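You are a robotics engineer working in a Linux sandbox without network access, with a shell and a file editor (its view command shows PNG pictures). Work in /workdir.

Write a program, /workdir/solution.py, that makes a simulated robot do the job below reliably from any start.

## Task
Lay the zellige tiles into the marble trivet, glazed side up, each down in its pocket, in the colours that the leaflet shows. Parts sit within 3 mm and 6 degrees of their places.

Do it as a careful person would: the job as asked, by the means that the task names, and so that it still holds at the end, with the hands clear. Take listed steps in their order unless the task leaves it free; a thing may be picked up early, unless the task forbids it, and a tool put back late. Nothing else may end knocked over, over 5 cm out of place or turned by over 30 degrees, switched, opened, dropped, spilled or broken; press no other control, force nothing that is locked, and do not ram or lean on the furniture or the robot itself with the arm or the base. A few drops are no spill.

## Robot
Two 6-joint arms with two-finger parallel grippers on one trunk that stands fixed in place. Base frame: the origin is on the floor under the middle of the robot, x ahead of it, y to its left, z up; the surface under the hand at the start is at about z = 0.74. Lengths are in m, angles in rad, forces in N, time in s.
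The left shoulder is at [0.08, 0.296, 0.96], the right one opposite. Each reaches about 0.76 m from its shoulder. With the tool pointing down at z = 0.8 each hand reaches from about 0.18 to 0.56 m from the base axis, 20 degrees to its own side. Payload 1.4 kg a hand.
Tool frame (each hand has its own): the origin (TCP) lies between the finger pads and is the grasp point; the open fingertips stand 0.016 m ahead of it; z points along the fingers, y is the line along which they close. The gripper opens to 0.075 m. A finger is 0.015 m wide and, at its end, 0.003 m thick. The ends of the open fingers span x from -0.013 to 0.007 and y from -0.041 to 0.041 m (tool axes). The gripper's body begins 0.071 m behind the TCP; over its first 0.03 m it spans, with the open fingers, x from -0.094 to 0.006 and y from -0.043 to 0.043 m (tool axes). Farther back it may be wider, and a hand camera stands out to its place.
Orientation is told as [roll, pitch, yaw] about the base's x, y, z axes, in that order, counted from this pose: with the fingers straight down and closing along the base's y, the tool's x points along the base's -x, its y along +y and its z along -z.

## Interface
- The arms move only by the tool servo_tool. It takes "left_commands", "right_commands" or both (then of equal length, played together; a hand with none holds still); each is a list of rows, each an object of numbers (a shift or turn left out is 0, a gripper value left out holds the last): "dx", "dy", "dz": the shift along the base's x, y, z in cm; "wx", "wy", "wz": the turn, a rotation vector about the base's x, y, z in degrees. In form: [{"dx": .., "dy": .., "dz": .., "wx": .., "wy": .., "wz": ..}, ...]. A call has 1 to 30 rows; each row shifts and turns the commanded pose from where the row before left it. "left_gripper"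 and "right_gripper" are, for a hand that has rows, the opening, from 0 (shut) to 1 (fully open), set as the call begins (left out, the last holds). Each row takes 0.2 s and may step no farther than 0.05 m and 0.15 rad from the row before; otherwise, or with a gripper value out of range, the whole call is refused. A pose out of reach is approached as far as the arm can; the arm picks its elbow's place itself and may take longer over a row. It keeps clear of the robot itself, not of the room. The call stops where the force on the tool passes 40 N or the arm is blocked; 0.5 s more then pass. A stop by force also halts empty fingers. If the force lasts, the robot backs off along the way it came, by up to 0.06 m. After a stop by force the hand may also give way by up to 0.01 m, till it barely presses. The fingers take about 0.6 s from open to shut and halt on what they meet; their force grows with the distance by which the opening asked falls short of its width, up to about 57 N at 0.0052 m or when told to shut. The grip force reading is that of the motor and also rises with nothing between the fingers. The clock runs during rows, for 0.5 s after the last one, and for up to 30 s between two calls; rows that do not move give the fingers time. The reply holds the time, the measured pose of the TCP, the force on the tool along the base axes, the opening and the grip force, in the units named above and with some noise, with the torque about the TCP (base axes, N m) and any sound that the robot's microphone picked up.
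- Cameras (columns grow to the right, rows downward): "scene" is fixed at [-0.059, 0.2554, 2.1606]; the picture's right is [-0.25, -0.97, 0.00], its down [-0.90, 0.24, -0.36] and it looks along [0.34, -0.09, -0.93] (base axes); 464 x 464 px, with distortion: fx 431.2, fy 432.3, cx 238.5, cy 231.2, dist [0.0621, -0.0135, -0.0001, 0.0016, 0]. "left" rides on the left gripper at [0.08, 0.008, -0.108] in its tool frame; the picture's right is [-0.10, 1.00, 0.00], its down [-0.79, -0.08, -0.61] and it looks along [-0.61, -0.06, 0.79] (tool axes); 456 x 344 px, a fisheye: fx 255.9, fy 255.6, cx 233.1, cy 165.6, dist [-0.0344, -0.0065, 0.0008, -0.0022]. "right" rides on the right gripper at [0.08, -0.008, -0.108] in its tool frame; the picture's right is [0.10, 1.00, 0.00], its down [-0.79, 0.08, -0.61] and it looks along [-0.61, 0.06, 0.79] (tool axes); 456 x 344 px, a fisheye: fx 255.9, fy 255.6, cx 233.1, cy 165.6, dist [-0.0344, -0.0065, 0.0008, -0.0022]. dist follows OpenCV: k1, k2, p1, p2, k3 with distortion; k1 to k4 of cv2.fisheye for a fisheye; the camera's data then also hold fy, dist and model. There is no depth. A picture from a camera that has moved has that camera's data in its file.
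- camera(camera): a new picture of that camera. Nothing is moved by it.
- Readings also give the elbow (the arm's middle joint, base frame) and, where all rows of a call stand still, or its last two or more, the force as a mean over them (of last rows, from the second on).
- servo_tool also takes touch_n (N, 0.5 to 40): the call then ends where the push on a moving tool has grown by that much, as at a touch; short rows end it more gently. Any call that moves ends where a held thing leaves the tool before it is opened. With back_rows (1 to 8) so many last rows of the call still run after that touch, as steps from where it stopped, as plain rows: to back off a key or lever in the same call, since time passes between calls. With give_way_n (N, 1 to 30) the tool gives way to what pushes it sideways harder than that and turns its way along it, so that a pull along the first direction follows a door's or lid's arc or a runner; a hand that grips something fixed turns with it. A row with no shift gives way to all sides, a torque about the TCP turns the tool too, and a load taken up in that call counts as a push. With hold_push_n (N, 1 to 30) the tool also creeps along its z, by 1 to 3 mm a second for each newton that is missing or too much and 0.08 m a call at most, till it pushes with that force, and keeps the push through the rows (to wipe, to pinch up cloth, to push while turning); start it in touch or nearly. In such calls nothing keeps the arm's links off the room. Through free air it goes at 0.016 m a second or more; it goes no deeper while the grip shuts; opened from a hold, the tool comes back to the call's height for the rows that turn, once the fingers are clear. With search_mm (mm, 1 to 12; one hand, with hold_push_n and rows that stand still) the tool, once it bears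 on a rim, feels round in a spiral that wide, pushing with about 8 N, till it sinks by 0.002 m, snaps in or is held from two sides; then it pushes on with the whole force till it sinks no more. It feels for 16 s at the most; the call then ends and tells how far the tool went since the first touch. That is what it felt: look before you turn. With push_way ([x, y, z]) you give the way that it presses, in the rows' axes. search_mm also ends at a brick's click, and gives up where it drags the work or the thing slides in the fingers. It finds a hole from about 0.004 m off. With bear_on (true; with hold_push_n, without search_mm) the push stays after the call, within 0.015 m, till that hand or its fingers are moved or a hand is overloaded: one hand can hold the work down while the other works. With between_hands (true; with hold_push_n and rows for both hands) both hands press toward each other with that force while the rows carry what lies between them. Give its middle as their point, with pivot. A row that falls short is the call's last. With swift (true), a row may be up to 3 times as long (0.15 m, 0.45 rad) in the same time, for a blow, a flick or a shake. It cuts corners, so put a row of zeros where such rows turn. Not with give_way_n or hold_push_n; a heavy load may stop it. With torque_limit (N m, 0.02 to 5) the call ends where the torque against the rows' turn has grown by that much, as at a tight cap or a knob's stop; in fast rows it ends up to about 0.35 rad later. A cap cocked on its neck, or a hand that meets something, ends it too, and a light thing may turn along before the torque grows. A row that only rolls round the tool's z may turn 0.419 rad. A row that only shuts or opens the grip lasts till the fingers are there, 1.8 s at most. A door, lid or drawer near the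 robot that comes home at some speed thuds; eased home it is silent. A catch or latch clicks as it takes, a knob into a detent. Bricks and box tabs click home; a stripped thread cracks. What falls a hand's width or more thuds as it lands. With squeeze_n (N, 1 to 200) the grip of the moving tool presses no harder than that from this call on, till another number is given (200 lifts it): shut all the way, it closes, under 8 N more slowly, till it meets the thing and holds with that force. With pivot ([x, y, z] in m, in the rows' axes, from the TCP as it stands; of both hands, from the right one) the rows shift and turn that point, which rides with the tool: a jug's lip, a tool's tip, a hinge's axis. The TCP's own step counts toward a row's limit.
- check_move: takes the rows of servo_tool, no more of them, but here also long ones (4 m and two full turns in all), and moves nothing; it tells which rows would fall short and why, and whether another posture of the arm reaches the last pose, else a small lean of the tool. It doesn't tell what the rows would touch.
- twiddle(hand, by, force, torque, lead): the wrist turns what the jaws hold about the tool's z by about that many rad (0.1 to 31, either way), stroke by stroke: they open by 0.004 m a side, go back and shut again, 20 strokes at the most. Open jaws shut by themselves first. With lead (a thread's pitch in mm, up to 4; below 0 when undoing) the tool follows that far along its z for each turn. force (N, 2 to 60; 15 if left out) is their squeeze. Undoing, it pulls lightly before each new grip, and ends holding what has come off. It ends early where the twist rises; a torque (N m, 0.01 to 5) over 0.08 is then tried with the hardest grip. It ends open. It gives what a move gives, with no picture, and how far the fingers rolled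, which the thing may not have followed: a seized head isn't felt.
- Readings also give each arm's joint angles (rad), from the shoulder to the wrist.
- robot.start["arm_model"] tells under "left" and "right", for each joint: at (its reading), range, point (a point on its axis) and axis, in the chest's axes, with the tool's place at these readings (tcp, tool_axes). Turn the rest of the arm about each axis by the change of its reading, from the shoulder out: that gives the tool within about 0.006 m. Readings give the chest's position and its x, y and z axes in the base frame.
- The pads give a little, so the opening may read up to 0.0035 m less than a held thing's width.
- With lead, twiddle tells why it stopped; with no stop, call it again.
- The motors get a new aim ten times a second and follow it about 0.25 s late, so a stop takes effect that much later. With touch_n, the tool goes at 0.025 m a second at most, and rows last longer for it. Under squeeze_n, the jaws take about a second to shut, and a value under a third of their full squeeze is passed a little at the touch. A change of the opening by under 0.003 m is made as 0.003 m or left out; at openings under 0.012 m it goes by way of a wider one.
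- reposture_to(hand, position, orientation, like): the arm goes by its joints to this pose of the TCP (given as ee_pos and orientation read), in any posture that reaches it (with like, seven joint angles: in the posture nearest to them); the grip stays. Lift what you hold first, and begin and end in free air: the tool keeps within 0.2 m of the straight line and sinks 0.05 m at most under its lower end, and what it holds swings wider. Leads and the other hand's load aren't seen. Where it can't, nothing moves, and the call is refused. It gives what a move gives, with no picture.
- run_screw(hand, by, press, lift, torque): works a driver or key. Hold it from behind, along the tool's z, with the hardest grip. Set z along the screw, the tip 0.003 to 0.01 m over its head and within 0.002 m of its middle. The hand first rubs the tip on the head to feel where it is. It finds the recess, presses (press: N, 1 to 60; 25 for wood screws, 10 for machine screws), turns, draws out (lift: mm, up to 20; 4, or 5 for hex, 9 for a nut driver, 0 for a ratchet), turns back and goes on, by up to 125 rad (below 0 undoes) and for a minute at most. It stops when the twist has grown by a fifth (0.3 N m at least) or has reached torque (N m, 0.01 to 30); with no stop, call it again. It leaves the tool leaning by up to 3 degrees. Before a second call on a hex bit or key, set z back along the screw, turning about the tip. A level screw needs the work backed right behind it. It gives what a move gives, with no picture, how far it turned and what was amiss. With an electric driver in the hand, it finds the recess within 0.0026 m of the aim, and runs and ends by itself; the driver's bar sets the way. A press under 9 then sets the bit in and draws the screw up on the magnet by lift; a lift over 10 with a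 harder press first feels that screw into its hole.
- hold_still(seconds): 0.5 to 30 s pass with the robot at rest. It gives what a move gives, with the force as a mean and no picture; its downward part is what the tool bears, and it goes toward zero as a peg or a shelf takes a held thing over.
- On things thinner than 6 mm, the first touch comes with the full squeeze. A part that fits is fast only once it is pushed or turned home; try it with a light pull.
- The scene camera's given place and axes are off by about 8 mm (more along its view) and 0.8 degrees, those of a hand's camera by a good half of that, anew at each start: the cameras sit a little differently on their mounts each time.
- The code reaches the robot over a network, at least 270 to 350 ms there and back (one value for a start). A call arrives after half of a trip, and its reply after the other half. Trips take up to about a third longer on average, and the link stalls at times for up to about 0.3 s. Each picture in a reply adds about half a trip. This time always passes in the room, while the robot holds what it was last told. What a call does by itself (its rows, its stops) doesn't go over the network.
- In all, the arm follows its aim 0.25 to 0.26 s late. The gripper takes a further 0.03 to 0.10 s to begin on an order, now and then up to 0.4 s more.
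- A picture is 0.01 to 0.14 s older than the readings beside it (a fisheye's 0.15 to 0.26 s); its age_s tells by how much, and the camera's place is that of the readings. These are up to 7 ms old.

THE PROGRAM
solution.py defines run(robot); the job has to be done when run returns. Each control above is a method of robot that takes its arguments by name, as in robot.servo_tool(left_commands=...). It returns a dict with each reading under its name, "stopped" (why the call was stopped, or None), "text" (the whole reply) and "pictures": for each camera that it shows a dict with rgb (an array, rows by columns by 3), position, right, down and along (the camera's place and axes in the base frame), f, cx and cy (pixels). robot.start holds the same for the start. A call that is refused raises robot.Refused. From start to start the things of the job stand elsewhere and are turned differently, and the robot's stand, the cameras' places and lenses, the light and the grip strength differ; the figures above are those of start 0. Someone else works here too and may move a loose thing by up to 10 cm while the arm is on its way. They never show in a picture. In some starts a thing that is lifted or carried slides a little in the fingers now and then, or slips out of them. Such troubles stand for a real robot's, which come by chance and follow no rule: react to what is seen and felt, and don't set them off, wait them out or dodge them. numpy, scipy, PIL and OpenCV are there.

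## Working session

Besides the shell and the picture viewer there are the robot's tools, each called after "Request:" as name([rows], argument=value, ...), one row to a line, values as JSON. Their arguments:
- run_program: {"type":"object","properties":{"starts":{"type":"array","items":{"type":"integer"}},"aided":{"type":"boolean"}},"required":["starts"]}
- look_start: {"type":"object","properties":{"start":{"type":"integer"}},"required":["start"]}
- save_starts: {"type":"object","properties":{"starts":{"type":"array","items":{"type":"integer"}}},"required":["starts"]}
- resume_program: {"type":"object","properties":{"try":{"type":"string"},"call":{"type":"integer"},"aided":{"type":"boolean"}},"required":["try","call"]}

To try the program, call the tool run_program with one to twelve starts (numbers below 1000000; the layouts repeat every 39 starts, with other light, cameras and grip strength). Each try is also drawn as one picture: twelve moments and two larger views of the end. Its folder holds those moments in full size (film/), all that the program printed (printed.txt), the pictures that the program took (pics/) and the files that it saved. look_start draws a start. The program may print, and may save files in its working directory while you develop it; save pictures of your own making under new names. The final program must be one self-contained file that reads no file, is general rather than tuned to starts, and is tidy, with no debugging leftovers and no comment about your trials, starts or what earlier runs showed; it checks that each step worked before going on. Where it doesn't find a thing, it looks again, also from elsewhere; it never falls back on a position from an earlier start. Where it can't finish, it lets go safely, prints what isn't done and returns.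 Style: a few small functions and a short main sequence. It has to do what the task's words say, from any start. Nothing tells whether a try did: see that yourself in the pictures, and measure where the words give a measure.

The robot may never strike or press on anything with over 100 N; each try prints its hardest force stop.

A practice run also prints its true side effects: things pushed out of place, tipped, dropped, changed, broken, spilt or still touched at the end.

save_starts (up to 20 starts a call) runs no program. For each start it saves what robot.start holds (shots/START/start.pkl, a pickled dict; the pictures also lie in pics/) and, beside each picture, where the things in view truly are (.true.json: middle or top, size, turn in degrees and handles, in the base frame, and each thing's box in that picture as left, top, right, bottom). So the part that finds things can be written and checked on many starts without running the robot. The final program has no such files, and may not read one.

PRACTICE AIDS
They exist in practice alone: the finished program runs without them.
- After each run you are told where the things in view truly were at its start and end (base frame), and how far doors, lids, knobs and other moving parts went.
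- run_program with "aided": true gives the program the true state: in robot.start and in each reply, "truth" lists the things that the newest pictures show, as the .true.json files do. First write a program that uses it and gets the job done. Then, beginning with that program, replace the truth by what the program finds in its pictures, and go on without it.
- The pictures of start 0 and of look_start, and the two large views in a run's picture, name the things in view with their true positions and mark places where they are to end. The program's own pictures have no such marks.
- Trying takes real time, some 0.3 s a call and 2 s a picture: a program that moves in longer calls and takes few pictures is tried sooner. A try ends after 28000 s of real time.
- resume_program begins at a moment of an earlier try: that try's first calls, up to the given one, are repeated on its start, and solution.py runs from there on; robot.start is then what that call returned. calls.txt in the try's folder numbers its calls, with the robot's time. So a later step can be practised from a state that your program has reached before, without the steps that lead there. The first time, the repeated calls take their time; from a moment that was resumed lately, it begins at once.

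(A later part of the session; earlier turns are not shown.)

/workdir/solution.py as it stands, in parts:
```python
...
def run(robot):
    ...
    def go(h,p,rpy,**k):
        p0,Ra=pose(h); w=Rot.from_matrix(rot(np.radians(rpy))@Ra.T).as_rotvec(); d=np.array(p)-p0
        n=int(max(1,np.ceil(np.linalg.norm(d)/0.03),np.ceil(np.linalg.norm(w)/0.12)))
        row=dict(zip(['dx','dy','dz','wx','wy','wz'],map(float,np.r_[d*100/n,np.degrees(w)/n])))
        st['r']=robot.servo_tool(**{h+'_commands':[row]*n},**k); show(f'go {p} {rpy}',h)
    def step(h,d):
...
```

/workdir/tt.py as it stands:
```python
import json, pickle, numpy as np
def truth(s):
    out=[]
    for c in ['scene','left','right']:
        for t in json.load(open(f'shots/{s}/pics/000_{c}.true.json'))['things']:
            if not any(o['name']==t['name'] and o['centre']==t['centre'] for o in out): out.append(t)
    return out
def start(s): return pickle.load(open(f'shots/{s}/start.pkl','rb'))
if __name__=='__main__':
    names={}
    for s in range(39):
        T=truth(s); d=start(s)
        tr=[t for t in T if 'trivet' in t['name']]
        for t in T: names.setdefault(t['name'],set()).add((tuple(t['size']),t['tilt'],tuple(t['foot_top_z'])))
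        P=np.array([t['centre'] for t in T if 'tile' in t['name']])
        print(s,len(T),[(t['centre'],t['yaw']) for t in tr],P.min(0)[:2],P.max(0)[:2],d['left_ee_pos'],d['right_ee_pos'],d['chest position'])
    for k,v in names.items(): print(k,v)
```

```bash
cd /workdir; ls runs/005_start0 runs/005_start0/pics; cat runs/005_start0/calls.txt | cut -c1-150 | head -5; python3 -c "
import pickle,cv2,numpy as np
L=pickle.load(open('runs/005_start0/log.pkl','rb')) if __import__('os').path.exists('runs/005_start0/log.pkl') else pickle.load(open('log.pkl','rb'))
for t,r in L:
    if '25, 0]' in t: print(r['text'][:300], r['text'][-400:])
ims=[list(r['pictures'].values())[0]['rgb'][...,::-1] for t,r in L if t=='cam'][:6]
ims=[cv2.resize(i,None,fx=2,fy=2,interpolation=cv2.INTER_CUBIC) for i in ims]
cv2.imwrite('v/a.png',np.vstack([np.hstack([ims[0],ims[1]]),np.hstack([ims[3],ims[4]])]))
"
```

```text
runs/005_start0:
calls.txt
film
film.png
log.pkl
pics
printed.txt
solution.py

runs/005_start0/pics:
000_left.json
000_left.png
000_right.json
000_right.png
000_scene.json
000_scene.png
004_left.json
004_left.png
017_left.json
017_left.png
020_left.json
020_left.png
022_left.json
022_left.png
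024_left.json
024_left.png
027_left.json
027_left.png
028_scene.json
028_scene.png
1 2.1 s servo_tool
2 3.1 s servo_tool
3 4.1 s servo_tool
4 4.4 s camera
5 5.9 s servo_tool
time: 15.2
left_ee_pos: [0.4978, 0.1311, 0.8563]
left_orientation: [0.007, 0.019, 0.014]
left_contact_force: [3.2, -0.9, -1.4]
left_torque: [0.01, 0.0, 0.03]
left_width: 0.075
left_finger_force: 0.1
left_joint angles: [0.337, 1.206, 0.0, 0.44, 1.517, 1.571, 0.349]
left_elbow: [0.3119, 0.2118, 1.054] 4, -0.009]
right_contact_force: [-0.3, -0.3, 0.9]
right_torque: [0.03, -0.01, -0.05]
right_width: 0.075
right_finger_force: 0.1
right_joint angles: [-0.379, 0.103, 0.0, 1.803, 1.246, 1.58, -0.37]
right_elbow: [0.1039, -0.3168, 1.223]
left joints allow a turn about the tool's z of: [0.175, -1.745]
chest position: [0.0001, -0.0, 0.9601]
chest axes: [[1.0, 0.0, 0.0], [0.0, 1.0, 0.0], [0.0, 0.0, 1.0]]
time: 24.7
left_ee_pos: [0.533, 0.5253, 0.906]
left_orientation: [0.012, -0.496, 0.017]
left_contact_force: [-4.8, -3.4, -0.6]
left_torque: [0.04, -0.02, 0.02]
left_width: 0.075
left_finger_force: 0.1
left_joint angles: [-0.475, 0.761, 0.0, 1.096, 0.827, 1.37, -0.408]
left_elbow: [0.24, 0.3921, 1.15 -0.009]
right_contact_force: [0.1, -0.2, 0.5]
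right_torque: [0.01, 0.0, 0.01]
right_width: 0.075
right_finger_force: 0.1
right_joint angles: [-0.379, 0.103, 0.0, 1.803, 1.246, 1.58, -0.37]
right_elbow: [0.1039, -0.3168, 1.223]
left joints allow a turn about the tool's z of: [1.571, -2.443]
chest position: [0.0001, -0.0, 0.9601]
chest axes: [[1.0, 0.0001, 0.0], [-0.0001, 1.0, 0.0], [0.0, 0.0, 1.0]]
```

View /workdir/v/a.png

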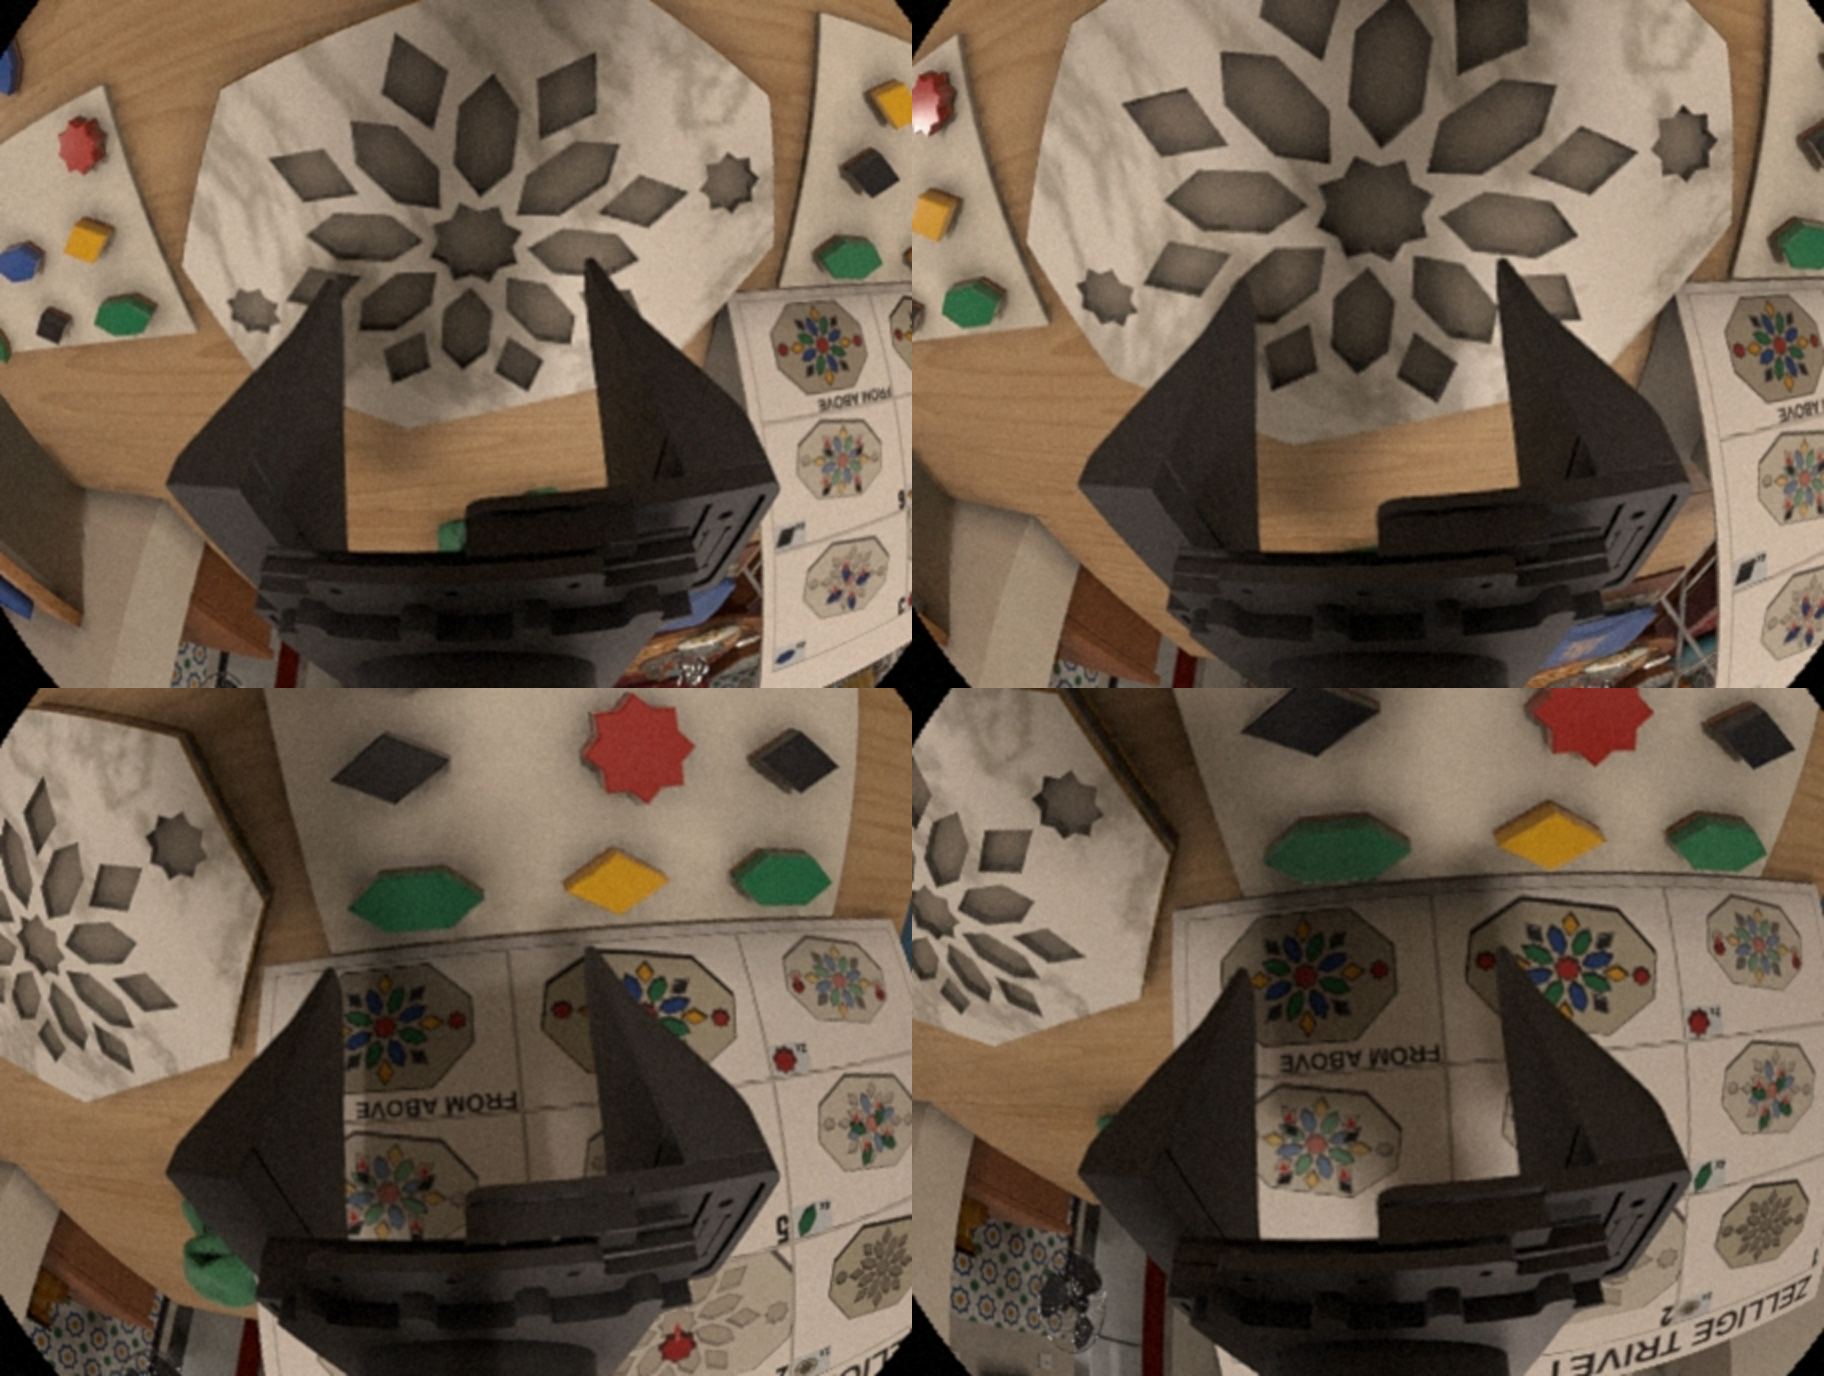

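```bash
cd /workdir; cat > kin.py <<'E'
import numpy as np, pickle
from scipy.spatial.transform import Rotation as Rot
from tt import *
R0=np.diag([-1.,1,-1])
def rot(rpy): return Rot.from_euler('xyz',rpy).as_matrix()@R0
def fk_model(m,q):
    p=np.array(m['tcp']); R=np.array(m['tool_axes']).T
    for j in range(6,-1,-1):
        a=np.array(m['axis'][j]); 
        if not a.any(): continue
        c=np.array(m['point'][j]); Q=Rot.from_rotvec(a/np.linalg.norm(a)*(q[j]-m['at'][j])).as_matrix()
        p=c+Q@(p-c); R=Q@R
    return p,R
def zero(m):
    P=[np.array(x) for x in m['point']]; A=[np.array(x) for x in m['axis']]; p=np.array(m['tcp']); R=np.array(m['tool_axes']).T
    for j in range(6,-1,-1):
        a=A[j]
        if not a.any(): continue
        Q=Rot.from_rotvec(a/np.linalg.norm(a)*(-m['at'][j])).as_matrix(); c=P[j]
        for k in range(j+1,7): P[k]=c+Q@(P[k]-c); A[k]=Q@A[k]
        p=c+Q@(p-c); R=Q@R
    return P,A,p,R
if __name__=='__main__':
    np.set_printoptions(precision=4,suppress=True,linewidth=150)
    for s in [0,5]:
      for h in ['left','right']:
        P,A,p,R=zero(start(s)['arm_model'][h]); print(s,h); print(np.hstack([P,A])); print(p,R.ravel())
    L=pickle.load(open('runs/005_start0/log.pkl','rb')); m=start(0)['arm_model']['left']
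    for t,r in L:
        if t!='cam':
            p,R=fk_model(m,r['left_joint angles']); print(t,r['left_joint angles'],(p+[0,0,.96]-r['left_ee_pos'])*1e3,np.degrees(Rot.from_matrix(R@rot(r['left_orientation']).T).as_rotvec()))
E
python3 kin.py; python3 -c "
import pickle,cv2,numpy as np
L=pickle.load(open('runs/005_start0/log.pkl','rb'))
ims=[list(r['pictures'].values())[0]['rgb'][...,::-1] for t,r in L if t=='cam'][:6]
i=ims[4][90:200,140:390]
cv2.imwrite('v/a.png',cv2.resize((i*1.6).clip(0,255).astype('uint8'),None,fx=6,fy=6,interpolation=cv2.INTER_CUBIC)[::-1,::-1])
"
```

```text
0 left
[[ 0.06    0.3    -0.0409  0.      0.     -1.    ]
 [ 0.08    0.2999  0.      0.      1.      0.    ]
 [ 0.08    0.2999  0.      0.      0.      0.    ]
 [ 0.08    0.2999  0.264   0.      1.      0.    ]
 [ 0.02    0.3     0.5089  0.      1.      0.    ]
 [-0.0196  0.3     0.5829 -1.      0.     -0.0001]
 [ 0.02    0.2647  0.5829  0.      1.     -0.0001]]
[0.0639 0.1337 0.5829] [ 1.     -0.0002 -0.     -0.      0.0001 -1.      0.0002  1.      0.0001]
0 right
[[ 0.06   -0.3    -0.0409  0.      0.      1.    ]
 [ 0.08   -0.2999  0.     -0.0001  1.      0.    ]
 [ 0.08   -0.2999  0.      0.      0.      0.    ]
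 [ 0.08   -0.2999  0.264  -0.0001  1.      0.    ]
 [ 0.02   -0.3     0.509  -0.0001  1.     -0.    ]
 [-0.0195 -0.3001  0.583   1.      0.0001 -0.0001]
 [ 0.0201 -0.2647  0.5829 -0.      1.      0.0001]]
[ 0.064  -0.1338  0.583 ] [ 1.     -0.0002 -0.      0.0001  0.0001  1.     -0.0001 -1.      0.0001]
5 left
[[ 0.06    0.3    -0.0409  0.      0.     -1.    ]
 [ 0.08    0.2999  0.      0.0001  1.      0.    ]
 [ 0.08    0.2999  0.      0.      0.      0.    ]
 [ 0.08    0.3     0.264   0.0001  1.     -0.    ]
 [ 0.0199  0.3     0.509   0.0001  1.     -0.    ]
 [-0.0196  0.3     0.583  -1.      0.0001 -0.0001]
 [ 0.0198  0.2647  0.583   0.0001  1.     -0.0001]]
[0.0638 0.1337 0.5831] [ 1.     -0.0001 -0.0001  0.      0.     -1.      0.0001  1.      0.0001]
5 right
[[ 0.06   -0.3    -0.0409  0.      0.      1.    ]
 [ 0.08   -0.3     0.      0.      1.0001  0.    ]
 [ 0.08   -0.3     0.      0.      0.      0.    ]
 [ 0.08   -0.2999  0.264   0.      1.0001  0.    ]
 [ 0.0199 -0.3     0.509   0.      1.0001 -0.    ]
 [-0.0196 -0.3     0.5831  1.0001 -0.     -0.    ]
 [ 0.02   -0.2647  0.5831  0.      1.     -0.    ]]
[ 0.064  -0.1337  0.583 ] [ 1.      0.      0.     -0.0001  0.      1.      0.     -1.     -0.    ]
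go [0.45, 0.13, 0.9] [0, 0, 0] [0.374, 0.812, 0.0, 1.002, 1.312, 1.571, 0.363] [ 0.0615 -0.1113 -0.5494] [-0.0173  0.0681 -0.0607]
step [0, 0, 0] [0.374, 0.815, 0.0, 0.997, 1.321, 1.571, 0.367] [-0.1017  0.1294 -0.1528] [0.0083 0.0424 0.1099]
step [0, 0, 0] [0.374, 0.815, 0.0, 0.997, 1.321, 1.571, 0.367] [-0.2017  0.1294 -0.1528] [0.0083 0.0424 0.1099]
go [0.5, 0.13, 0.86] [0, 0, 0] [0.339, 1.192, 0.0, 0.44, 1.492, 1.571, 0.351] [ 0.0641  0.0348 -0.2781] [ 0.0672  0.0149 -0.0015]
step [0.1, 0, 0] [0.337, 1.216, 0.0, 0.393, 1.531, 1.571, 0.351] [ 0.2807 -0.2905  0.6263] [-0.0171 -0.0994 -0.0055]
step [0.1, 0, 0] [0.335, 1.232, 0.0, 0.367, 1.543, 1.571, 0.351] [ 0.0334 -0.0494  0.0043] [ 0.0207  0.0088 -0.0055]
step [0.1, 0, 0] [0.333, 1.236, 0.0, 0.363, 1.546, 1.571, 0.351] [-0.1785  0.4581 -0.2671] [ 0.079   0.0567 -0.0057]
step [0.1, 0, 0] [0.333, 1.218, 0.0, 0.412, 1.525, 1.571, 0.349] [0.3834 0.4543 0.6732] [-0.0094 -0.0938 -0.0038]
step [-0.1, 0, 0] [0.333, 1.22, 0.0, 0.412, 1.524, 1.571, 0.349] [ 0.0143  0.5436 -0.1739] [0.0648 0.0758 0.0528]
step [-0.1, 0, 0] [0.335, 1.229, 0.0, 0.37, 1.531, 1.571, 0.349] [-0.3919 -0.2235 -0.3286] [ 0.0715  0.0511 -0.118 ]
step [-0.1, 0, 0] [0.335, 1.225, 0.0, 0.396, 1.538, 1.571, 0.349] [-0.1578  0.4188  0.3475] [ 0.0673  0.0081 -0.0039]
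step [-0.1, 0, 0] [0.337, 1.21, 0.0, 0.433, 1.524, 1.571, 0.349] [-0.1628 -0.2007 -0.025 ] [ 0.0518  0.0375 -0.1155]
go [0.5, 0.13, 0.92] [0, 25, 0] [0.337, 1.206, 0.0, 0.44, 1.517, 1.571, 0.349] [-0.1948 -0.3348  0.0285] [ 0.0306  0.051  -0.1166]
go [0.45, 0.45, 0.92] [0, 0, 0] [-0.33, 0.794, 0.0, 0.93, 1.396, 1.571, -0.314] [ 0.5811 -0.2836  0.1108] [ 0.0006 -0.0897 -0.0095]
go [0.52, 0.42, 0.87] [0, 0, 0] [-0.246, 1.159, 0.0, 0.457, 1.52, 1.564, -0.272] [-0.3572  0.4079 -0.0899] [ 0.0067  0.0966 -0.0056]
go [0.52, 0.42, 0.87] [0, -20, 0] [-0.26, 0.705, 0.0, 1.316, 0.85, 1.492, -0.251] [ 0.1241 -0.1073  0.3055] [-0.013  -0.0326 -0.0495]
go [0.52, 0.52, 0.9] [0, -25, 0] [-0.475, 0.761, 0.0, 1.096, 0.827, 1.37, -0.408] [0.3654 0.0606 0.133 ] [ 0.0384 -0.0433  0.0068]
```

View /workdir/v/a.png

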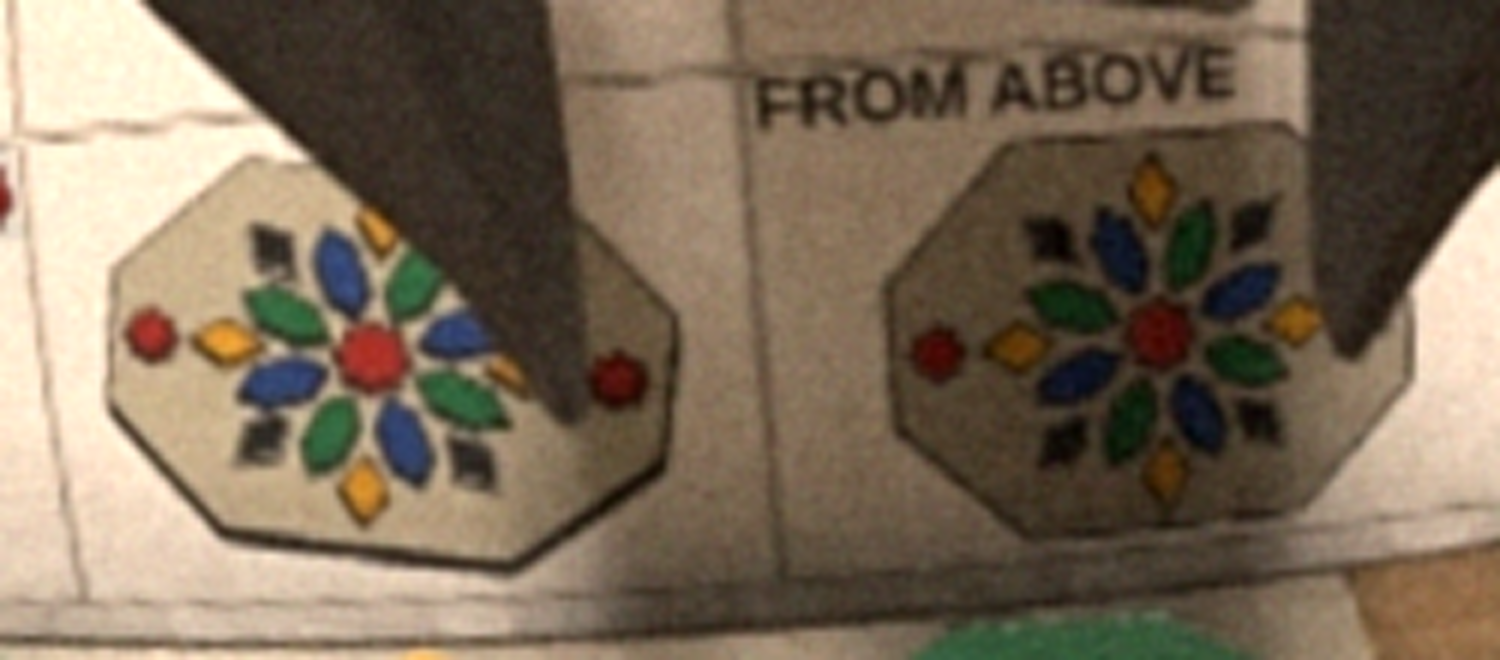

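```bash
cd /workdir; cat > cam.py <<'E'
import numpy as np, cv2
from scipy.spatial.transform import Rotation as Rot
def campose(pic):
    R=np.array([pic['right'],pic['down'],pic['along']],float).T
    u,_,v=np.linalg.svd(R); return u@v,np.array(pic['position'],float)
def proj_c(pic,P):
    P=np.asarray(P,float); d=pic['dist']
    if pic['model']=='fisheye':
        r=np.hypot(P[...,0],P[...,1])+1e-12; t=np.arctan2(r,P[...,2]); t2=t*t
        k=t*(1+t2*(d[0]+t2*(d[1]+t2*(d[2]+t2*d[3]))))/r
        x,y=P[...,0]*k,P[...,1]*k
    else:
        x,y=P[...,0]/P[...,2],P[...,1]/P[...,2]; r2=x*x+y*y; k=1+r2*(d[0]+r2*(d[1]+r2*d[4]))
        x,y=x*k+2*d[2]*x*y+d[3]*(r2+2*x*x),y*k+d[2]*(r2+2*y*y)+2*d[3]*x*y
    return np.stack([pic['f']*x+pic['cx'],pic['fy']*y+pic['cy']],-1)
def proj(pic,P,pose=None):
    R,c=pose or campose(pic); return proj_c(pic,(np.asarray(P,float)-c)@R)
def rays(pic,uv):
    uv=np.asarray(uv,float).reshape(-1,1,2); K=np.array([[pic['f'],0,pic['cx']],[0,pic['fy'],pic['cy']],[0,0,1]])
    d=np.array(pic['dist'],float)
    n=(cv2.fisheye.undistortPoints(uv,K,d) if pic['model']=='fisheye' else cv2.undistortPoints(uv,K,d)).reshape(-1,2)
    v=np.c_[n,np.ones(len(n))]; return v/np.linalg.norm(v,axis=1)[:,None]
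def onplane(pic,uv,z,pose=None):
    R,c=pose or campose(pic); v=rays(pic,uv)@R.T; return c+v*((z-c[2])/v[:,2])[:,None]
def rectify(pic,cx,cy,z,w,h,res,pose=None):
    X,Y=np.meshgrid(cx+(np.arange(w)-w/2)*res,cy-(np.arange(h)-h/2)*res)
    uv=proj(pic,np.stack([X,Y,X*0+z],-1),pose).astype('f4')
    return cv2.remap(pic['rgb'],uv[...,0],uv[...,1],cv2.INTER_CUBIC)
E
python3 -c "
from cam import *
import pickle
L=pickle.load(open('runs/005_start0/log.pkl','rb'))
P=[list(r['pictures'].values())[0] for t,r in L if t=='cam']
ims=[rectify(p,.51,.13,.76,900,1100,0.0004) for p in P[:2]]
cv2.imwrite('v/a.png',np.hstack(ims)[...,::-1])
print([p['age_s'] for p in P])
"
```

```text
[0.235, 0.228, 0.213, 0.225, 0.237, 0.216, 0.073]
```

View /workdir/v/a.png

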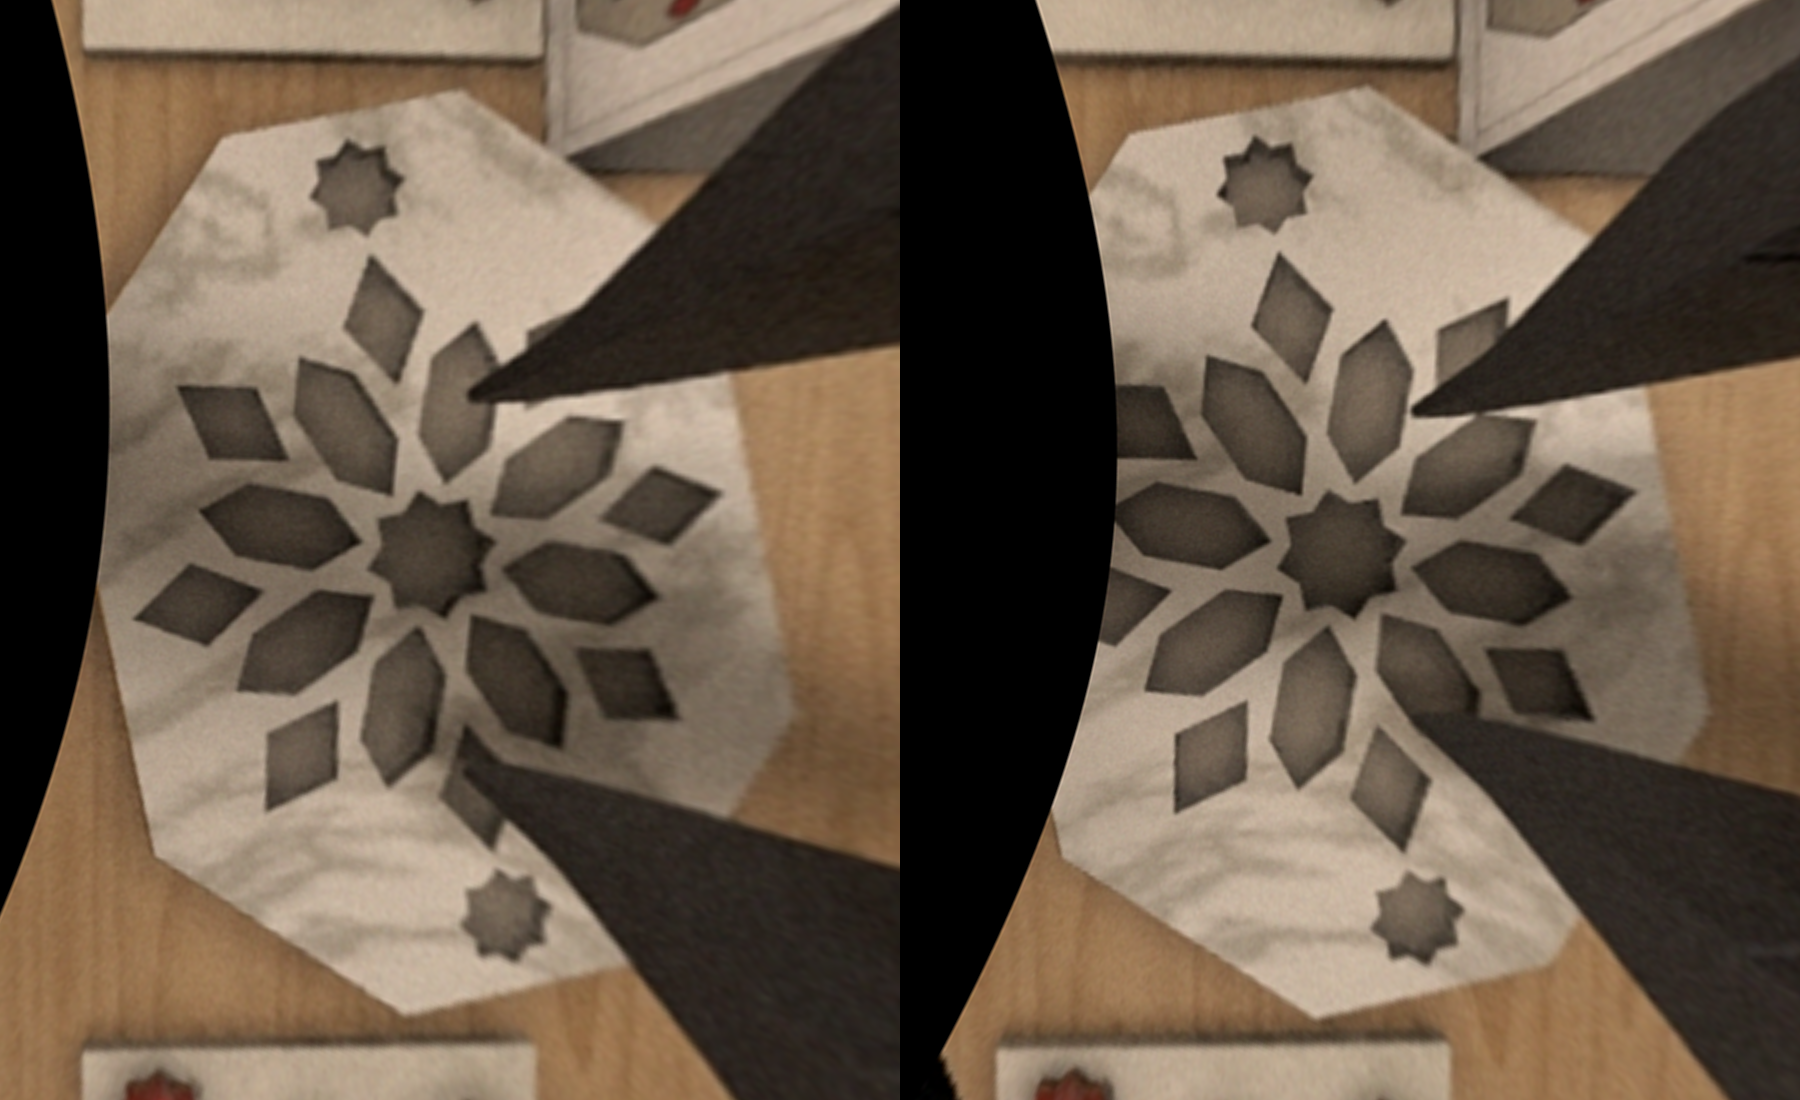

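```bash
cd /workdir; cat > base.py <<'E'
import numpy as np, pickle, time, cv2
from scipy.spatial.transform import Rotation as Rot
np.set_printoptions(precision=4,suppress=True,linewidth=170)
R0=np.diag([-1.,1,-1])
def rot(rpy): return Rot.from_euler('xyz',rpy).as_matrix()@R0
def deg(*a): return rot(np.radians(a))
def ik(h,p,R):
    s=1 if h=='left' else -1
    W=p-0.1663*R[:,2]-0.044*R[:,0]-[0.06,0.3*s,0.96]
    a=np.arctan2(W[1],W[0]); Rz=Rot.from_euler('z',-a).as_matrix(); L=Rz@R
    z=L[:,2]; phi=np.arctan2(z[0],z[2])%(2*np.pi); q5=np.arccos(np.clip(-s*z[1],-1,1))
    r=np.hypot(W[0],W[1])-0.02-0.074*np.sin(phi); hh=W[2]-0.074*np.cos(phi)
    l1,l2,off=0.264,np.hypot(.06,.245),np.arctan2(.06,.245)
    c=(r*r+hh*hh-l1*l1-l2*l2)/(2*l1*l2)
    e=np.arccos(np.clip(c,-1,1)); q1=np.arctan2(r,hh)-np.arctan2(l2*np.sin(e),l1+l2*np.cos(e)); q3=e+off
    x0=np.array([np.cos(phi),0,-np.sin(phi)])
    q6=-np.arctan2(np.cross(x0,L[:,0])@z,x0@L[:,0])*s
    return np.array([-s*a,q1,0,q3,phi-q1-q3,q5,q6]),c
LOG=[]
class Arm:
    def __init__(s,robot,h):
        s.robot,s.h=robot,h; s.read(robot.start); s.cp,s.cR=s.p.copy(),s.R.copy()
    def read(s,r):
        h=s.h; s.r=r; s.p=np.array(r[h+'_ee_pos']); s.R=rot(r[h+'_orientation']); s.q=np.array(r[h+'_joint angles']); s.F=np.array(r[h+'_contact_force']); s.w=r[h+'_width']
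    def show(s,tag):
        r=s.r; LOG.append((tag,r,s.cp.copy(),s.cR.copy()))
        print(f"{tag:12s} t={r['time']:.1f} cmd",s.cp,'err',np.round((s.p-s.cp)*1e3,1),np.round(np.degrees(Rot.from_matrix(s.R@s.cR.T).as_rotvec()),1),'dq',np.round((s.q-ik(s.h,s.cp,s.cR)[0])[[0,1,3,4,5,6]]*1e3).astype(int),'F',s.F,'w',s.w,r['stopped'] or '')
    def go(s,p,R=None,v=0.03,tag='go',rest=0,**k):
        p=np.array(p,float); R=s.cR if R is None else R
        w=Rot.from_matrix(R@s.cR.T).as_rotvec(); d=p-s.cp
        n=int(max(1,np.ceil(np.linalg.norm(d)/v),np.ceil(np.linalg.norm(w)/0.12)))
        row=dict(zip(['dx','dy','dz','wx','wy','wz'],map(float,np.r_[d*100/n,np.degrees(w)/n])))
        if 'grip' in k: k[s.h+'_gripper']=k.pop('grip')
        s.read(s.robot.servo_tool(**{s.h+'_commands':[row]*n+[{'dx':0}]*rest},**k)); s.cp,s.cR=p,R; s.show(tag)
    def by(s,d,**k): s.go(s.cp+np.array(d)*1e-3,**k)
    def sync(s,p,R):
        s.read(s.robot.reposture_to(hand=s.h,position=list(map(float,p)),orientation=list(map(float,Rot.from_matrix(R@R0).as_euler('xyz'))))); s.cp,s.cR=np.array(p,float),R; s.show('repost')
    def still(s,t): s.read(s.robot.hold_still(seconds=t)); s.show('still')
    def cam(s,c=None):
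        c=c or s.h; pic=s.robot.camera(camera=c)['pictures'][c]; LOG.append(('cam',pic,c,s.r)); return pic
def run(robot):
    try: main(robot)
    finally: pickle.dump(LOG,open('log.pkl','wb'))
E
cat > e.py <<'E'
def main(robot):
    L=Arm(robot,'left'); R=Arm(robot,'right'); L.show('start'); R.show('start')
    L.sync([0.38,0.15,0.86],deg(0,0,0)); L.still(1); L.cam(); L.still(2)
    for d in ([1,0,0],[-1,0,0],[0,1,0],[0,-1,0]):
        for i in range(5): L.by(d,tag=str(d)); L.cam()
    for d in ([30,0,0],[-30,0,0],[0,30,0],[0,-30,0],[0,0,-30],[0,0,30]):
        L.by(d,tag=str(d),v=0.01); L.cam(); L.still(1)
    L.go([0.38,0.25,1.0],deg(0,0,0))
    R.go([0.22,-0.182,0.90],deg(0,0,0))
    R.go([0.33,-0.182,0.83],deg(0,-30,0)); R.cam()
    R.go([0.33,-0.182,0.81],deg(0,-45,0)); R.cam()
    R.go([0.33,-0.182,0.86],deg(0,-30,0))
    R.go([0.44,-0.14,0.83],deg(0,-30,0)); R.cam()
    R.go([0.45,-0.14,0.82],deg(0,-45,0)); R.cam(); R.cam('scene')
E
cat base.py e.py > solution.py
```

```text
(no output)
```

Request:
run_program(starts=[0])

```text
start 0: the program ran to its end; ended at 73 s after 74 calls; force stops 0; side effects: none; picture: runs/006_start0/film.png
truly, at the start (base frame, m): marble trivet middle [0.51, 0.13, 0.75], turned -78.0 degrees; large star tile middle [0.465, 0.511, 0.756], turned 96.0 degrees; petal tile middle [0.373, 0.588, 0.756], turned -47.0 degrees; diamond tile middle [0.412, 0.413, 0.756], turned -95.0 degrees; petal tile middle [0.533, 0.6, 0.756], turned -90.0 degrees; diamond tile middle [0.533, -0.24, 0.756], turned -87.0 degrees; petal tile middle [0.296, 0.409, 0.748], turned 50.0 degrees; diamond tile middle [0.465, -0.14, 0.756], turned -87.0 degrees; petal tile middle [0.533, 0.4, 0.756], turned -93.0 degrees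; diamond tile middle [0.465, 0.6, 0.756], turned -87.0 degrees; petal tile middle [0.465, -0.24, 0.756], turned -93.0 degrees; diamond tile middle [0.465, -0.34, 0.756], turned -90.0 degrees; petal tile middle [0.533, -0.14, 0.756], turned -90.0 degrees; diamond tile middle [0.465, 0.4, 0.756], turned -90.0 degrees; petal tile middle [0.301, -0.182, 0.748], turned -171.0 degrees; diamond tile middle [0.533, 0.5, 0.756], turned -87.0 degrees
truly, at the end (base frame, m): marble trivet middle [0.51, 0.13, 0.75], turned -78.0 degrees; large star tile middle [0.465, 0.511, 0.756], turned 96.0 degrees; petal tile middle [0.373, 0.588, 0.756], turned -47.0 degrees; diamond tile middle [0.412, 0.413, 0.756], turned -95.0 degrees; petal tile middle [0.533, 0.6, 0.756], turned -90.0 degrees; diamond tile middle [0.533, -0.24, 0.756], turned -87.0 degrees; petal tile middle [0.296, 0.409, 0.748], turned 50.0 degrees; diamond tile middle [0.465, -0.14, 0.756], turned -87.0 degrees; petal tile middle [0.533, 0.4, 0.756], turned -93.0 degrees; diamond tile middle [0.465, 0.6, 0.756], turned -87.0 degrees; petal tile middle [0.465, -0.24, 0.756], turned -93.0 degrees; diamond tile middle [0.465, -0.34, 0.756], turned -90.0 degrees; petal tile middle [0.533, -0.14, 0.756], turned -90.0 degrees; diamond tile middle [0.465, 0.4, 0.756], turned -90.0 degrees; petal tile middle [0.301, -0.182, 0.748], turned -171.0 degrees; diamond tile middle [0.533, 0.5, 0.756], turned -87.0 degrees
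5 0.86] err [ 1.6 -2.3  0.6] [-0.2 -0.6  0.4] dq [  3  -4   2 -11   0  10] F [-4.   0.8 -0.1] w 0.075 
still        t=39.0 cmd [0.41 0.15 0.86] err [ 0.7 -1.9  0.8] [-0.1 -0.4  0.4] dq [ 3 -2  0 -5  0 10] F [-3.   0.9  1. ] w 0.075 
[-30, 0, 0]  t=40.7 cmd [0.38 0.15 0.86] err [-1.9  1.5 -1.5] [ 0.3  0.8 -0.4] dq [-2  9 -3 11  0 -9] F [ 4.2 -1.   0. ] w 0.075 
still        t=42.9 cmd [0.38 0.15 0.86] err [-1.4  1.2 -1.5] [ 0.2  0.6 -0.4] dq [ 0  7 -3  7  0 -7] F [ 3.9 -1.8 -0.9] w 0.075 
[0, 30, 0]   t=44.3 cmd [0.38 0.18 0.86] err [-2.1 -0.2 -1.4] [0.3 0.6 0.6] dq [ 1  5 -1  7  0 12] F [ 2.9 -1.8 -1.3] w 0.075 
still        t=46.5 cmd [0.38 0.18 0.86] err [-1.8  0.  -1.4] [0.2 0.5 0.4] dq [1 4 1 6 0 8] F [ 3.3 -0.5 -1.1] w 0.075 
[0, -30, 0]  t=47.9 cmd [0.38 0.15 0.86] err [ 1.4  0.  -0.2] [-0.2 -0.5 -0.6] dq [  0  -4   4 -10   0 -11] F [-4.   1.4  0.2] w 0.075 
still        t=50.2 cmd [0.38 0.15 0.86] err [ 1.2 -0.1 -0.1] [-0.2 -0.4 -0.4] dq [ 0 -2  4 -8  0 -7] F [-2.9  1.5 -0.5] w 0.075 
[0, 0, -30]  t=51.8 cmd [0.38 0.15 0.83] err [-1.1  0.6  1.9] [ 0.1  0.3 -0.3] dq [ 0 -2 -5 12  0 -5] F [0.4 0.2 1.5] w 0.075 
still        t=54.0 cmd [0.38 0.15 0.83] err [-0.4  0.1  1.4] [ 0.1  0.1 -0.3] dq [ 0 -2 -5  8  0 -5] F [0.  0.2 1.3] w 0.075 
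[0, 0, 30]   t=55.6 cmd [0.38 0.15 0.86] err [ 1.2  0.4 -2.8] [-0.  -0.1 -0.2] dq [ -2   5   4 -10   0  -5] F [ 1.4 -0.8 -1.9] w 0.075 
still        t=57.9 cmd [0.38 0.15 0.86] err [ 0.7  0.2 -2.1] [ 0.   0.  -0.3] dq [-2  5  0 -5  0 -5] F [ 0.   0.4 -1.2] w 0.075 
go           t=59.9 cmd [0.38 0.25 1.  ] err [ 5.  -3.1 -2.6] [ 0.  -1.   0.9] dq [  4   5   0 -23   3  20] F [ 0.2 -0.1 -1.6] w 0.075 
go           t=62.5 cmd [ 0.22  -0.182  0.9  ] err [-1.  -0.4  1.7] [0.3 0.6 1.2] dq [ -2   2  -6  13  -9 -23] F [-0.1 -1.2  1.3] w 0.075 
go           t=64.3 cmd [ 0.33  -0.182  0.83 ] err [-10.3  -3.6  -1.7] [-0.4  2.6 -0.1] dq [ -5  -6   0  50 -16   3] F [-0.2  1.2  0.6] w 0.075 
go           t=66.1 cmd [ 0.33  -0.182  0.81 ] err [-9.3 -2.9 -5.8] [-0.4  2.7  0.4] dq [ -4  -3   3  45 -20   4] F [-0.3 -0.7  1.9] w 0.075 
go           t=68.0 cmd [ 0.33  -0.182  0.86 ] err [9.8 2.6 2.5] [ 0.5 -2.8 -0.1] dq [  0  -2   8 -56  14  -5] F [-1.1 -0.3 -1.2] w 0.075 
go           t=69.8 cmd [ 0.44 -0.14  0.83] err [-0.9 -1.6 -0.5] [-0.1 -0.2 -0.3] dq [-1 -3  9 -6  4  4] F [-3.5 -0.7  0.6] w 0.075 
go           t=71.7 cmd [ 0.45 -0.14  0.82] err [-8.  -1.5 -7. ] [-0.2  2.8  0.2] dq [ -2   6  -5  48 -19   8] F [ 3.3  1.2 -1.5] w 0.075
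```

```bash
cd /workdir; head -28 runs/006_start0/printed.txt | sed 's/cmd \[[^]]*\]//; s/w 0.075//'; python3 -c "
import pickle,cv2,numpy as np
L=pickle.load(open('runs/006_start0/log.pkl','rb'))
ims=[e[1]['rgb'][...,::-1] for e in L if e[0]=='cam'][-5:]
ims=[cv2.resize(i[:344,:456],None,fx=2,fy=2,interpolation=cv2.INTER_CUBIC) for i in ims]
cv2.imwrite('v/a.png',np.vstack([np.hstack([ims[0],ims[1]]),np.hstack([ims[2],ims[3]])]))
"
```

```text
start        t=0.0  err [0. 0. 0.] [0. 0. 0.] dq [-1 -1  1 -1  1  1] F [ 0.2  0.4 -0.1]  
start        t=0.0  err [0. 0. 0.] [0. 0. 0.] dq [ 1  1  0 -1 -1 -1] F [ 0.6 -0.4  0.3]  
repost       t=1.2  err [-6.7  3.9  3. ] [ 0.5  1.3 -1.3] dq [  0  -7   4  28   0 -23] F [-1.6  1.1 -0.5]  
still        t=3.0  err [-1.8  1.1  1.6] [ 0.1  0.3 -0.6] dq [  0  -4   2   7   0 -11] F [-4.1  1.3  0.2]  
still        t=6.2  err [-1.6  1.1  1.6] [ 0.1  0.2 -0.6] dq [  0  -4   0   7   0 -11] F [-3.2  1.   0.4]  
[1, 0, 0]    t=7.2  err [-2.6  1.   1.6] [ 0.1  0.2 -0.6] dq [  1  -8   5   5   0 -10] F [-3.  0.  0.]  
[1, 0, 0]    t=8.7  err [-1.8  0.8  1. ] [ 0.1  0.1 -0.5] dq [ 0 -5  5  3  0 -9] F [-3.2  1.3 -0.7]  
[1, 0, 0]    t=10.1  err [-0.9  0.1  1.2] [ 0.   0.  -0.5] dq [ 1 -3  2  1  0 -8] F [-4.1  0.8  0.2]  
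[1, 0, 0]    t=11.6  err [-0.8 -0.2  0.8] [ 0.   0.  -0.5] dq [ 2 -4  2  1  0 -7] F [-3.9  1.8  0.5]  
[1, 0, 0]    t=13.0  err [-1.3 -0.3  0.5] [ 0.   0.  -0.4] dq [ 3 -5  5 -1  0 -6] F [-3.9  2.  -0.2]  
[-1, 0, 0]   t=14.5  err [-0.2 -0.3  0.2] [ 0.   0.  -0.4] dq [ 2 -2 -1  1  0 -7] F [-3.4  0.9  0.2]  
[-1, 0, 0]   t=15.9  err [ 0.3 -0.1  0.2] [ 0.   0.  -0.4] dq [ 1  2 -3  3  0 -8] F [ 2.6  0.2 -0.3]  
[-1, 0, 0]   t=17.4  err [ 0.1  0.3 -0.1] [ 0.1  0.2 -0.4] dq [ 0  3 -5  5  0 -9] F [ 3.1 -1.1  0.1]  
[-1, 0, 0]   t=18.8  err [ 0.2 -0.3 -0.8] [ 0.1  0.3 -0.4] dq [ 1  6 -7  5  0 -6] F [ 2.4 -1.3  0.2]  
[-1, 0, 0]   t=20.2  err [-0.6  0.4 -1.3] [ 0.2  0.5 -0.4] dq [ 0  9 -7  7  0 -7] F [ 4.3 -1.4 -0.8]  
[0, 1, 0]    t=21.7  err [-1.8  0.8 -1.2] [ 0.3  0.6 -0.3] dq [ 0  6 -3  8  0 -5] F [ 4.  -2.  -0.8]  
[0, 1, 0]    t=23.1  err [-1.7 -0.2 -1.2] [ 0.2  0.6 -0.2] dq [ 3  8 -5  8  0 -2] F [ 3.8 -1.6 -0.7]  
[0, 1, 0]    t=24.6  err [-1.2 -0.5 -1.3] [ 0.2  0.6 -0.1] dq [ 2  9 -7  8  0  0] F [ 4.  -0.8 -0.3]  
[0, 1, 0]    t=26.1  err [-1.1 -0.9 -1.3] [ 0.2  0.6 -0. ] dq [ 3 10 -9  9  0  3] F [ 1.7 -1.1  0. ]  
[0, 1, 0]    t=27.5  err [-1.5 -0.4 -1.1] [0.3 0.6 0.2] dq [ 1  9 -5  8  0  5] F [ 3.4 -1.5 -0.8]  
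[0, -1, 0]   t=28.9  err [-1.5 -0.2 -1.2] [ 0.2  0.6 -0. ] dq [ 3  7 -3  7  0  3] F [ 1.9 -0.7 -1.6]  
[0, -1, 0]   t=30.4  err [-1.9  0.3 -1.1] [ 0.2  0.6 -0.1] dq [ 2  6 -1  6  0  0] F [-0.3 -0.7 -1.6]  
[0, -1, 0]   t=31.9  err [-1.9  0.9 -1.1] [ 0.2  0.5 -0.1] dq [ 0  5  1  6  0 -2] F [ 0.8  0.9 -0.6]  
[0, -1, 0]   t=33.3  err [-1.8  1.5 -0.9] [ 0.2  0.5 -0.1] dq [-2  3  3  5  0 -5] F [ 0.7  0.3 -1.3]  
[0, -1, 0]   t=34.8  err [-0.5  0.7 -0.1] [ 0.1  0.2 -0.3] dq [-2  2 -1  4  0 -7] F [-1.8  1.3 -0.6]  
[30, 0, 0]   t=36.8  err [ 1.6 -2.3  0.6] [-0.2 -0.6  0.4] dq [  3  -4   2 -11   0  10] F [-4.   0.8 -0.1]  
still        t=39.0  err [ 0.7 -1.9  0.8] [-0.1 -0.4  0.4] dq [ 3 -2  0 -5  0 10] F [-3.   0.9  1. ]  
[-30, 0, 0]  t=40.7  err [-1.9  1.5 -1.5] [ 0.3  0.8 -0.4] dq [-2  9 -3 11  0 -9] F [ 4.2 -1.   0. ]  
```

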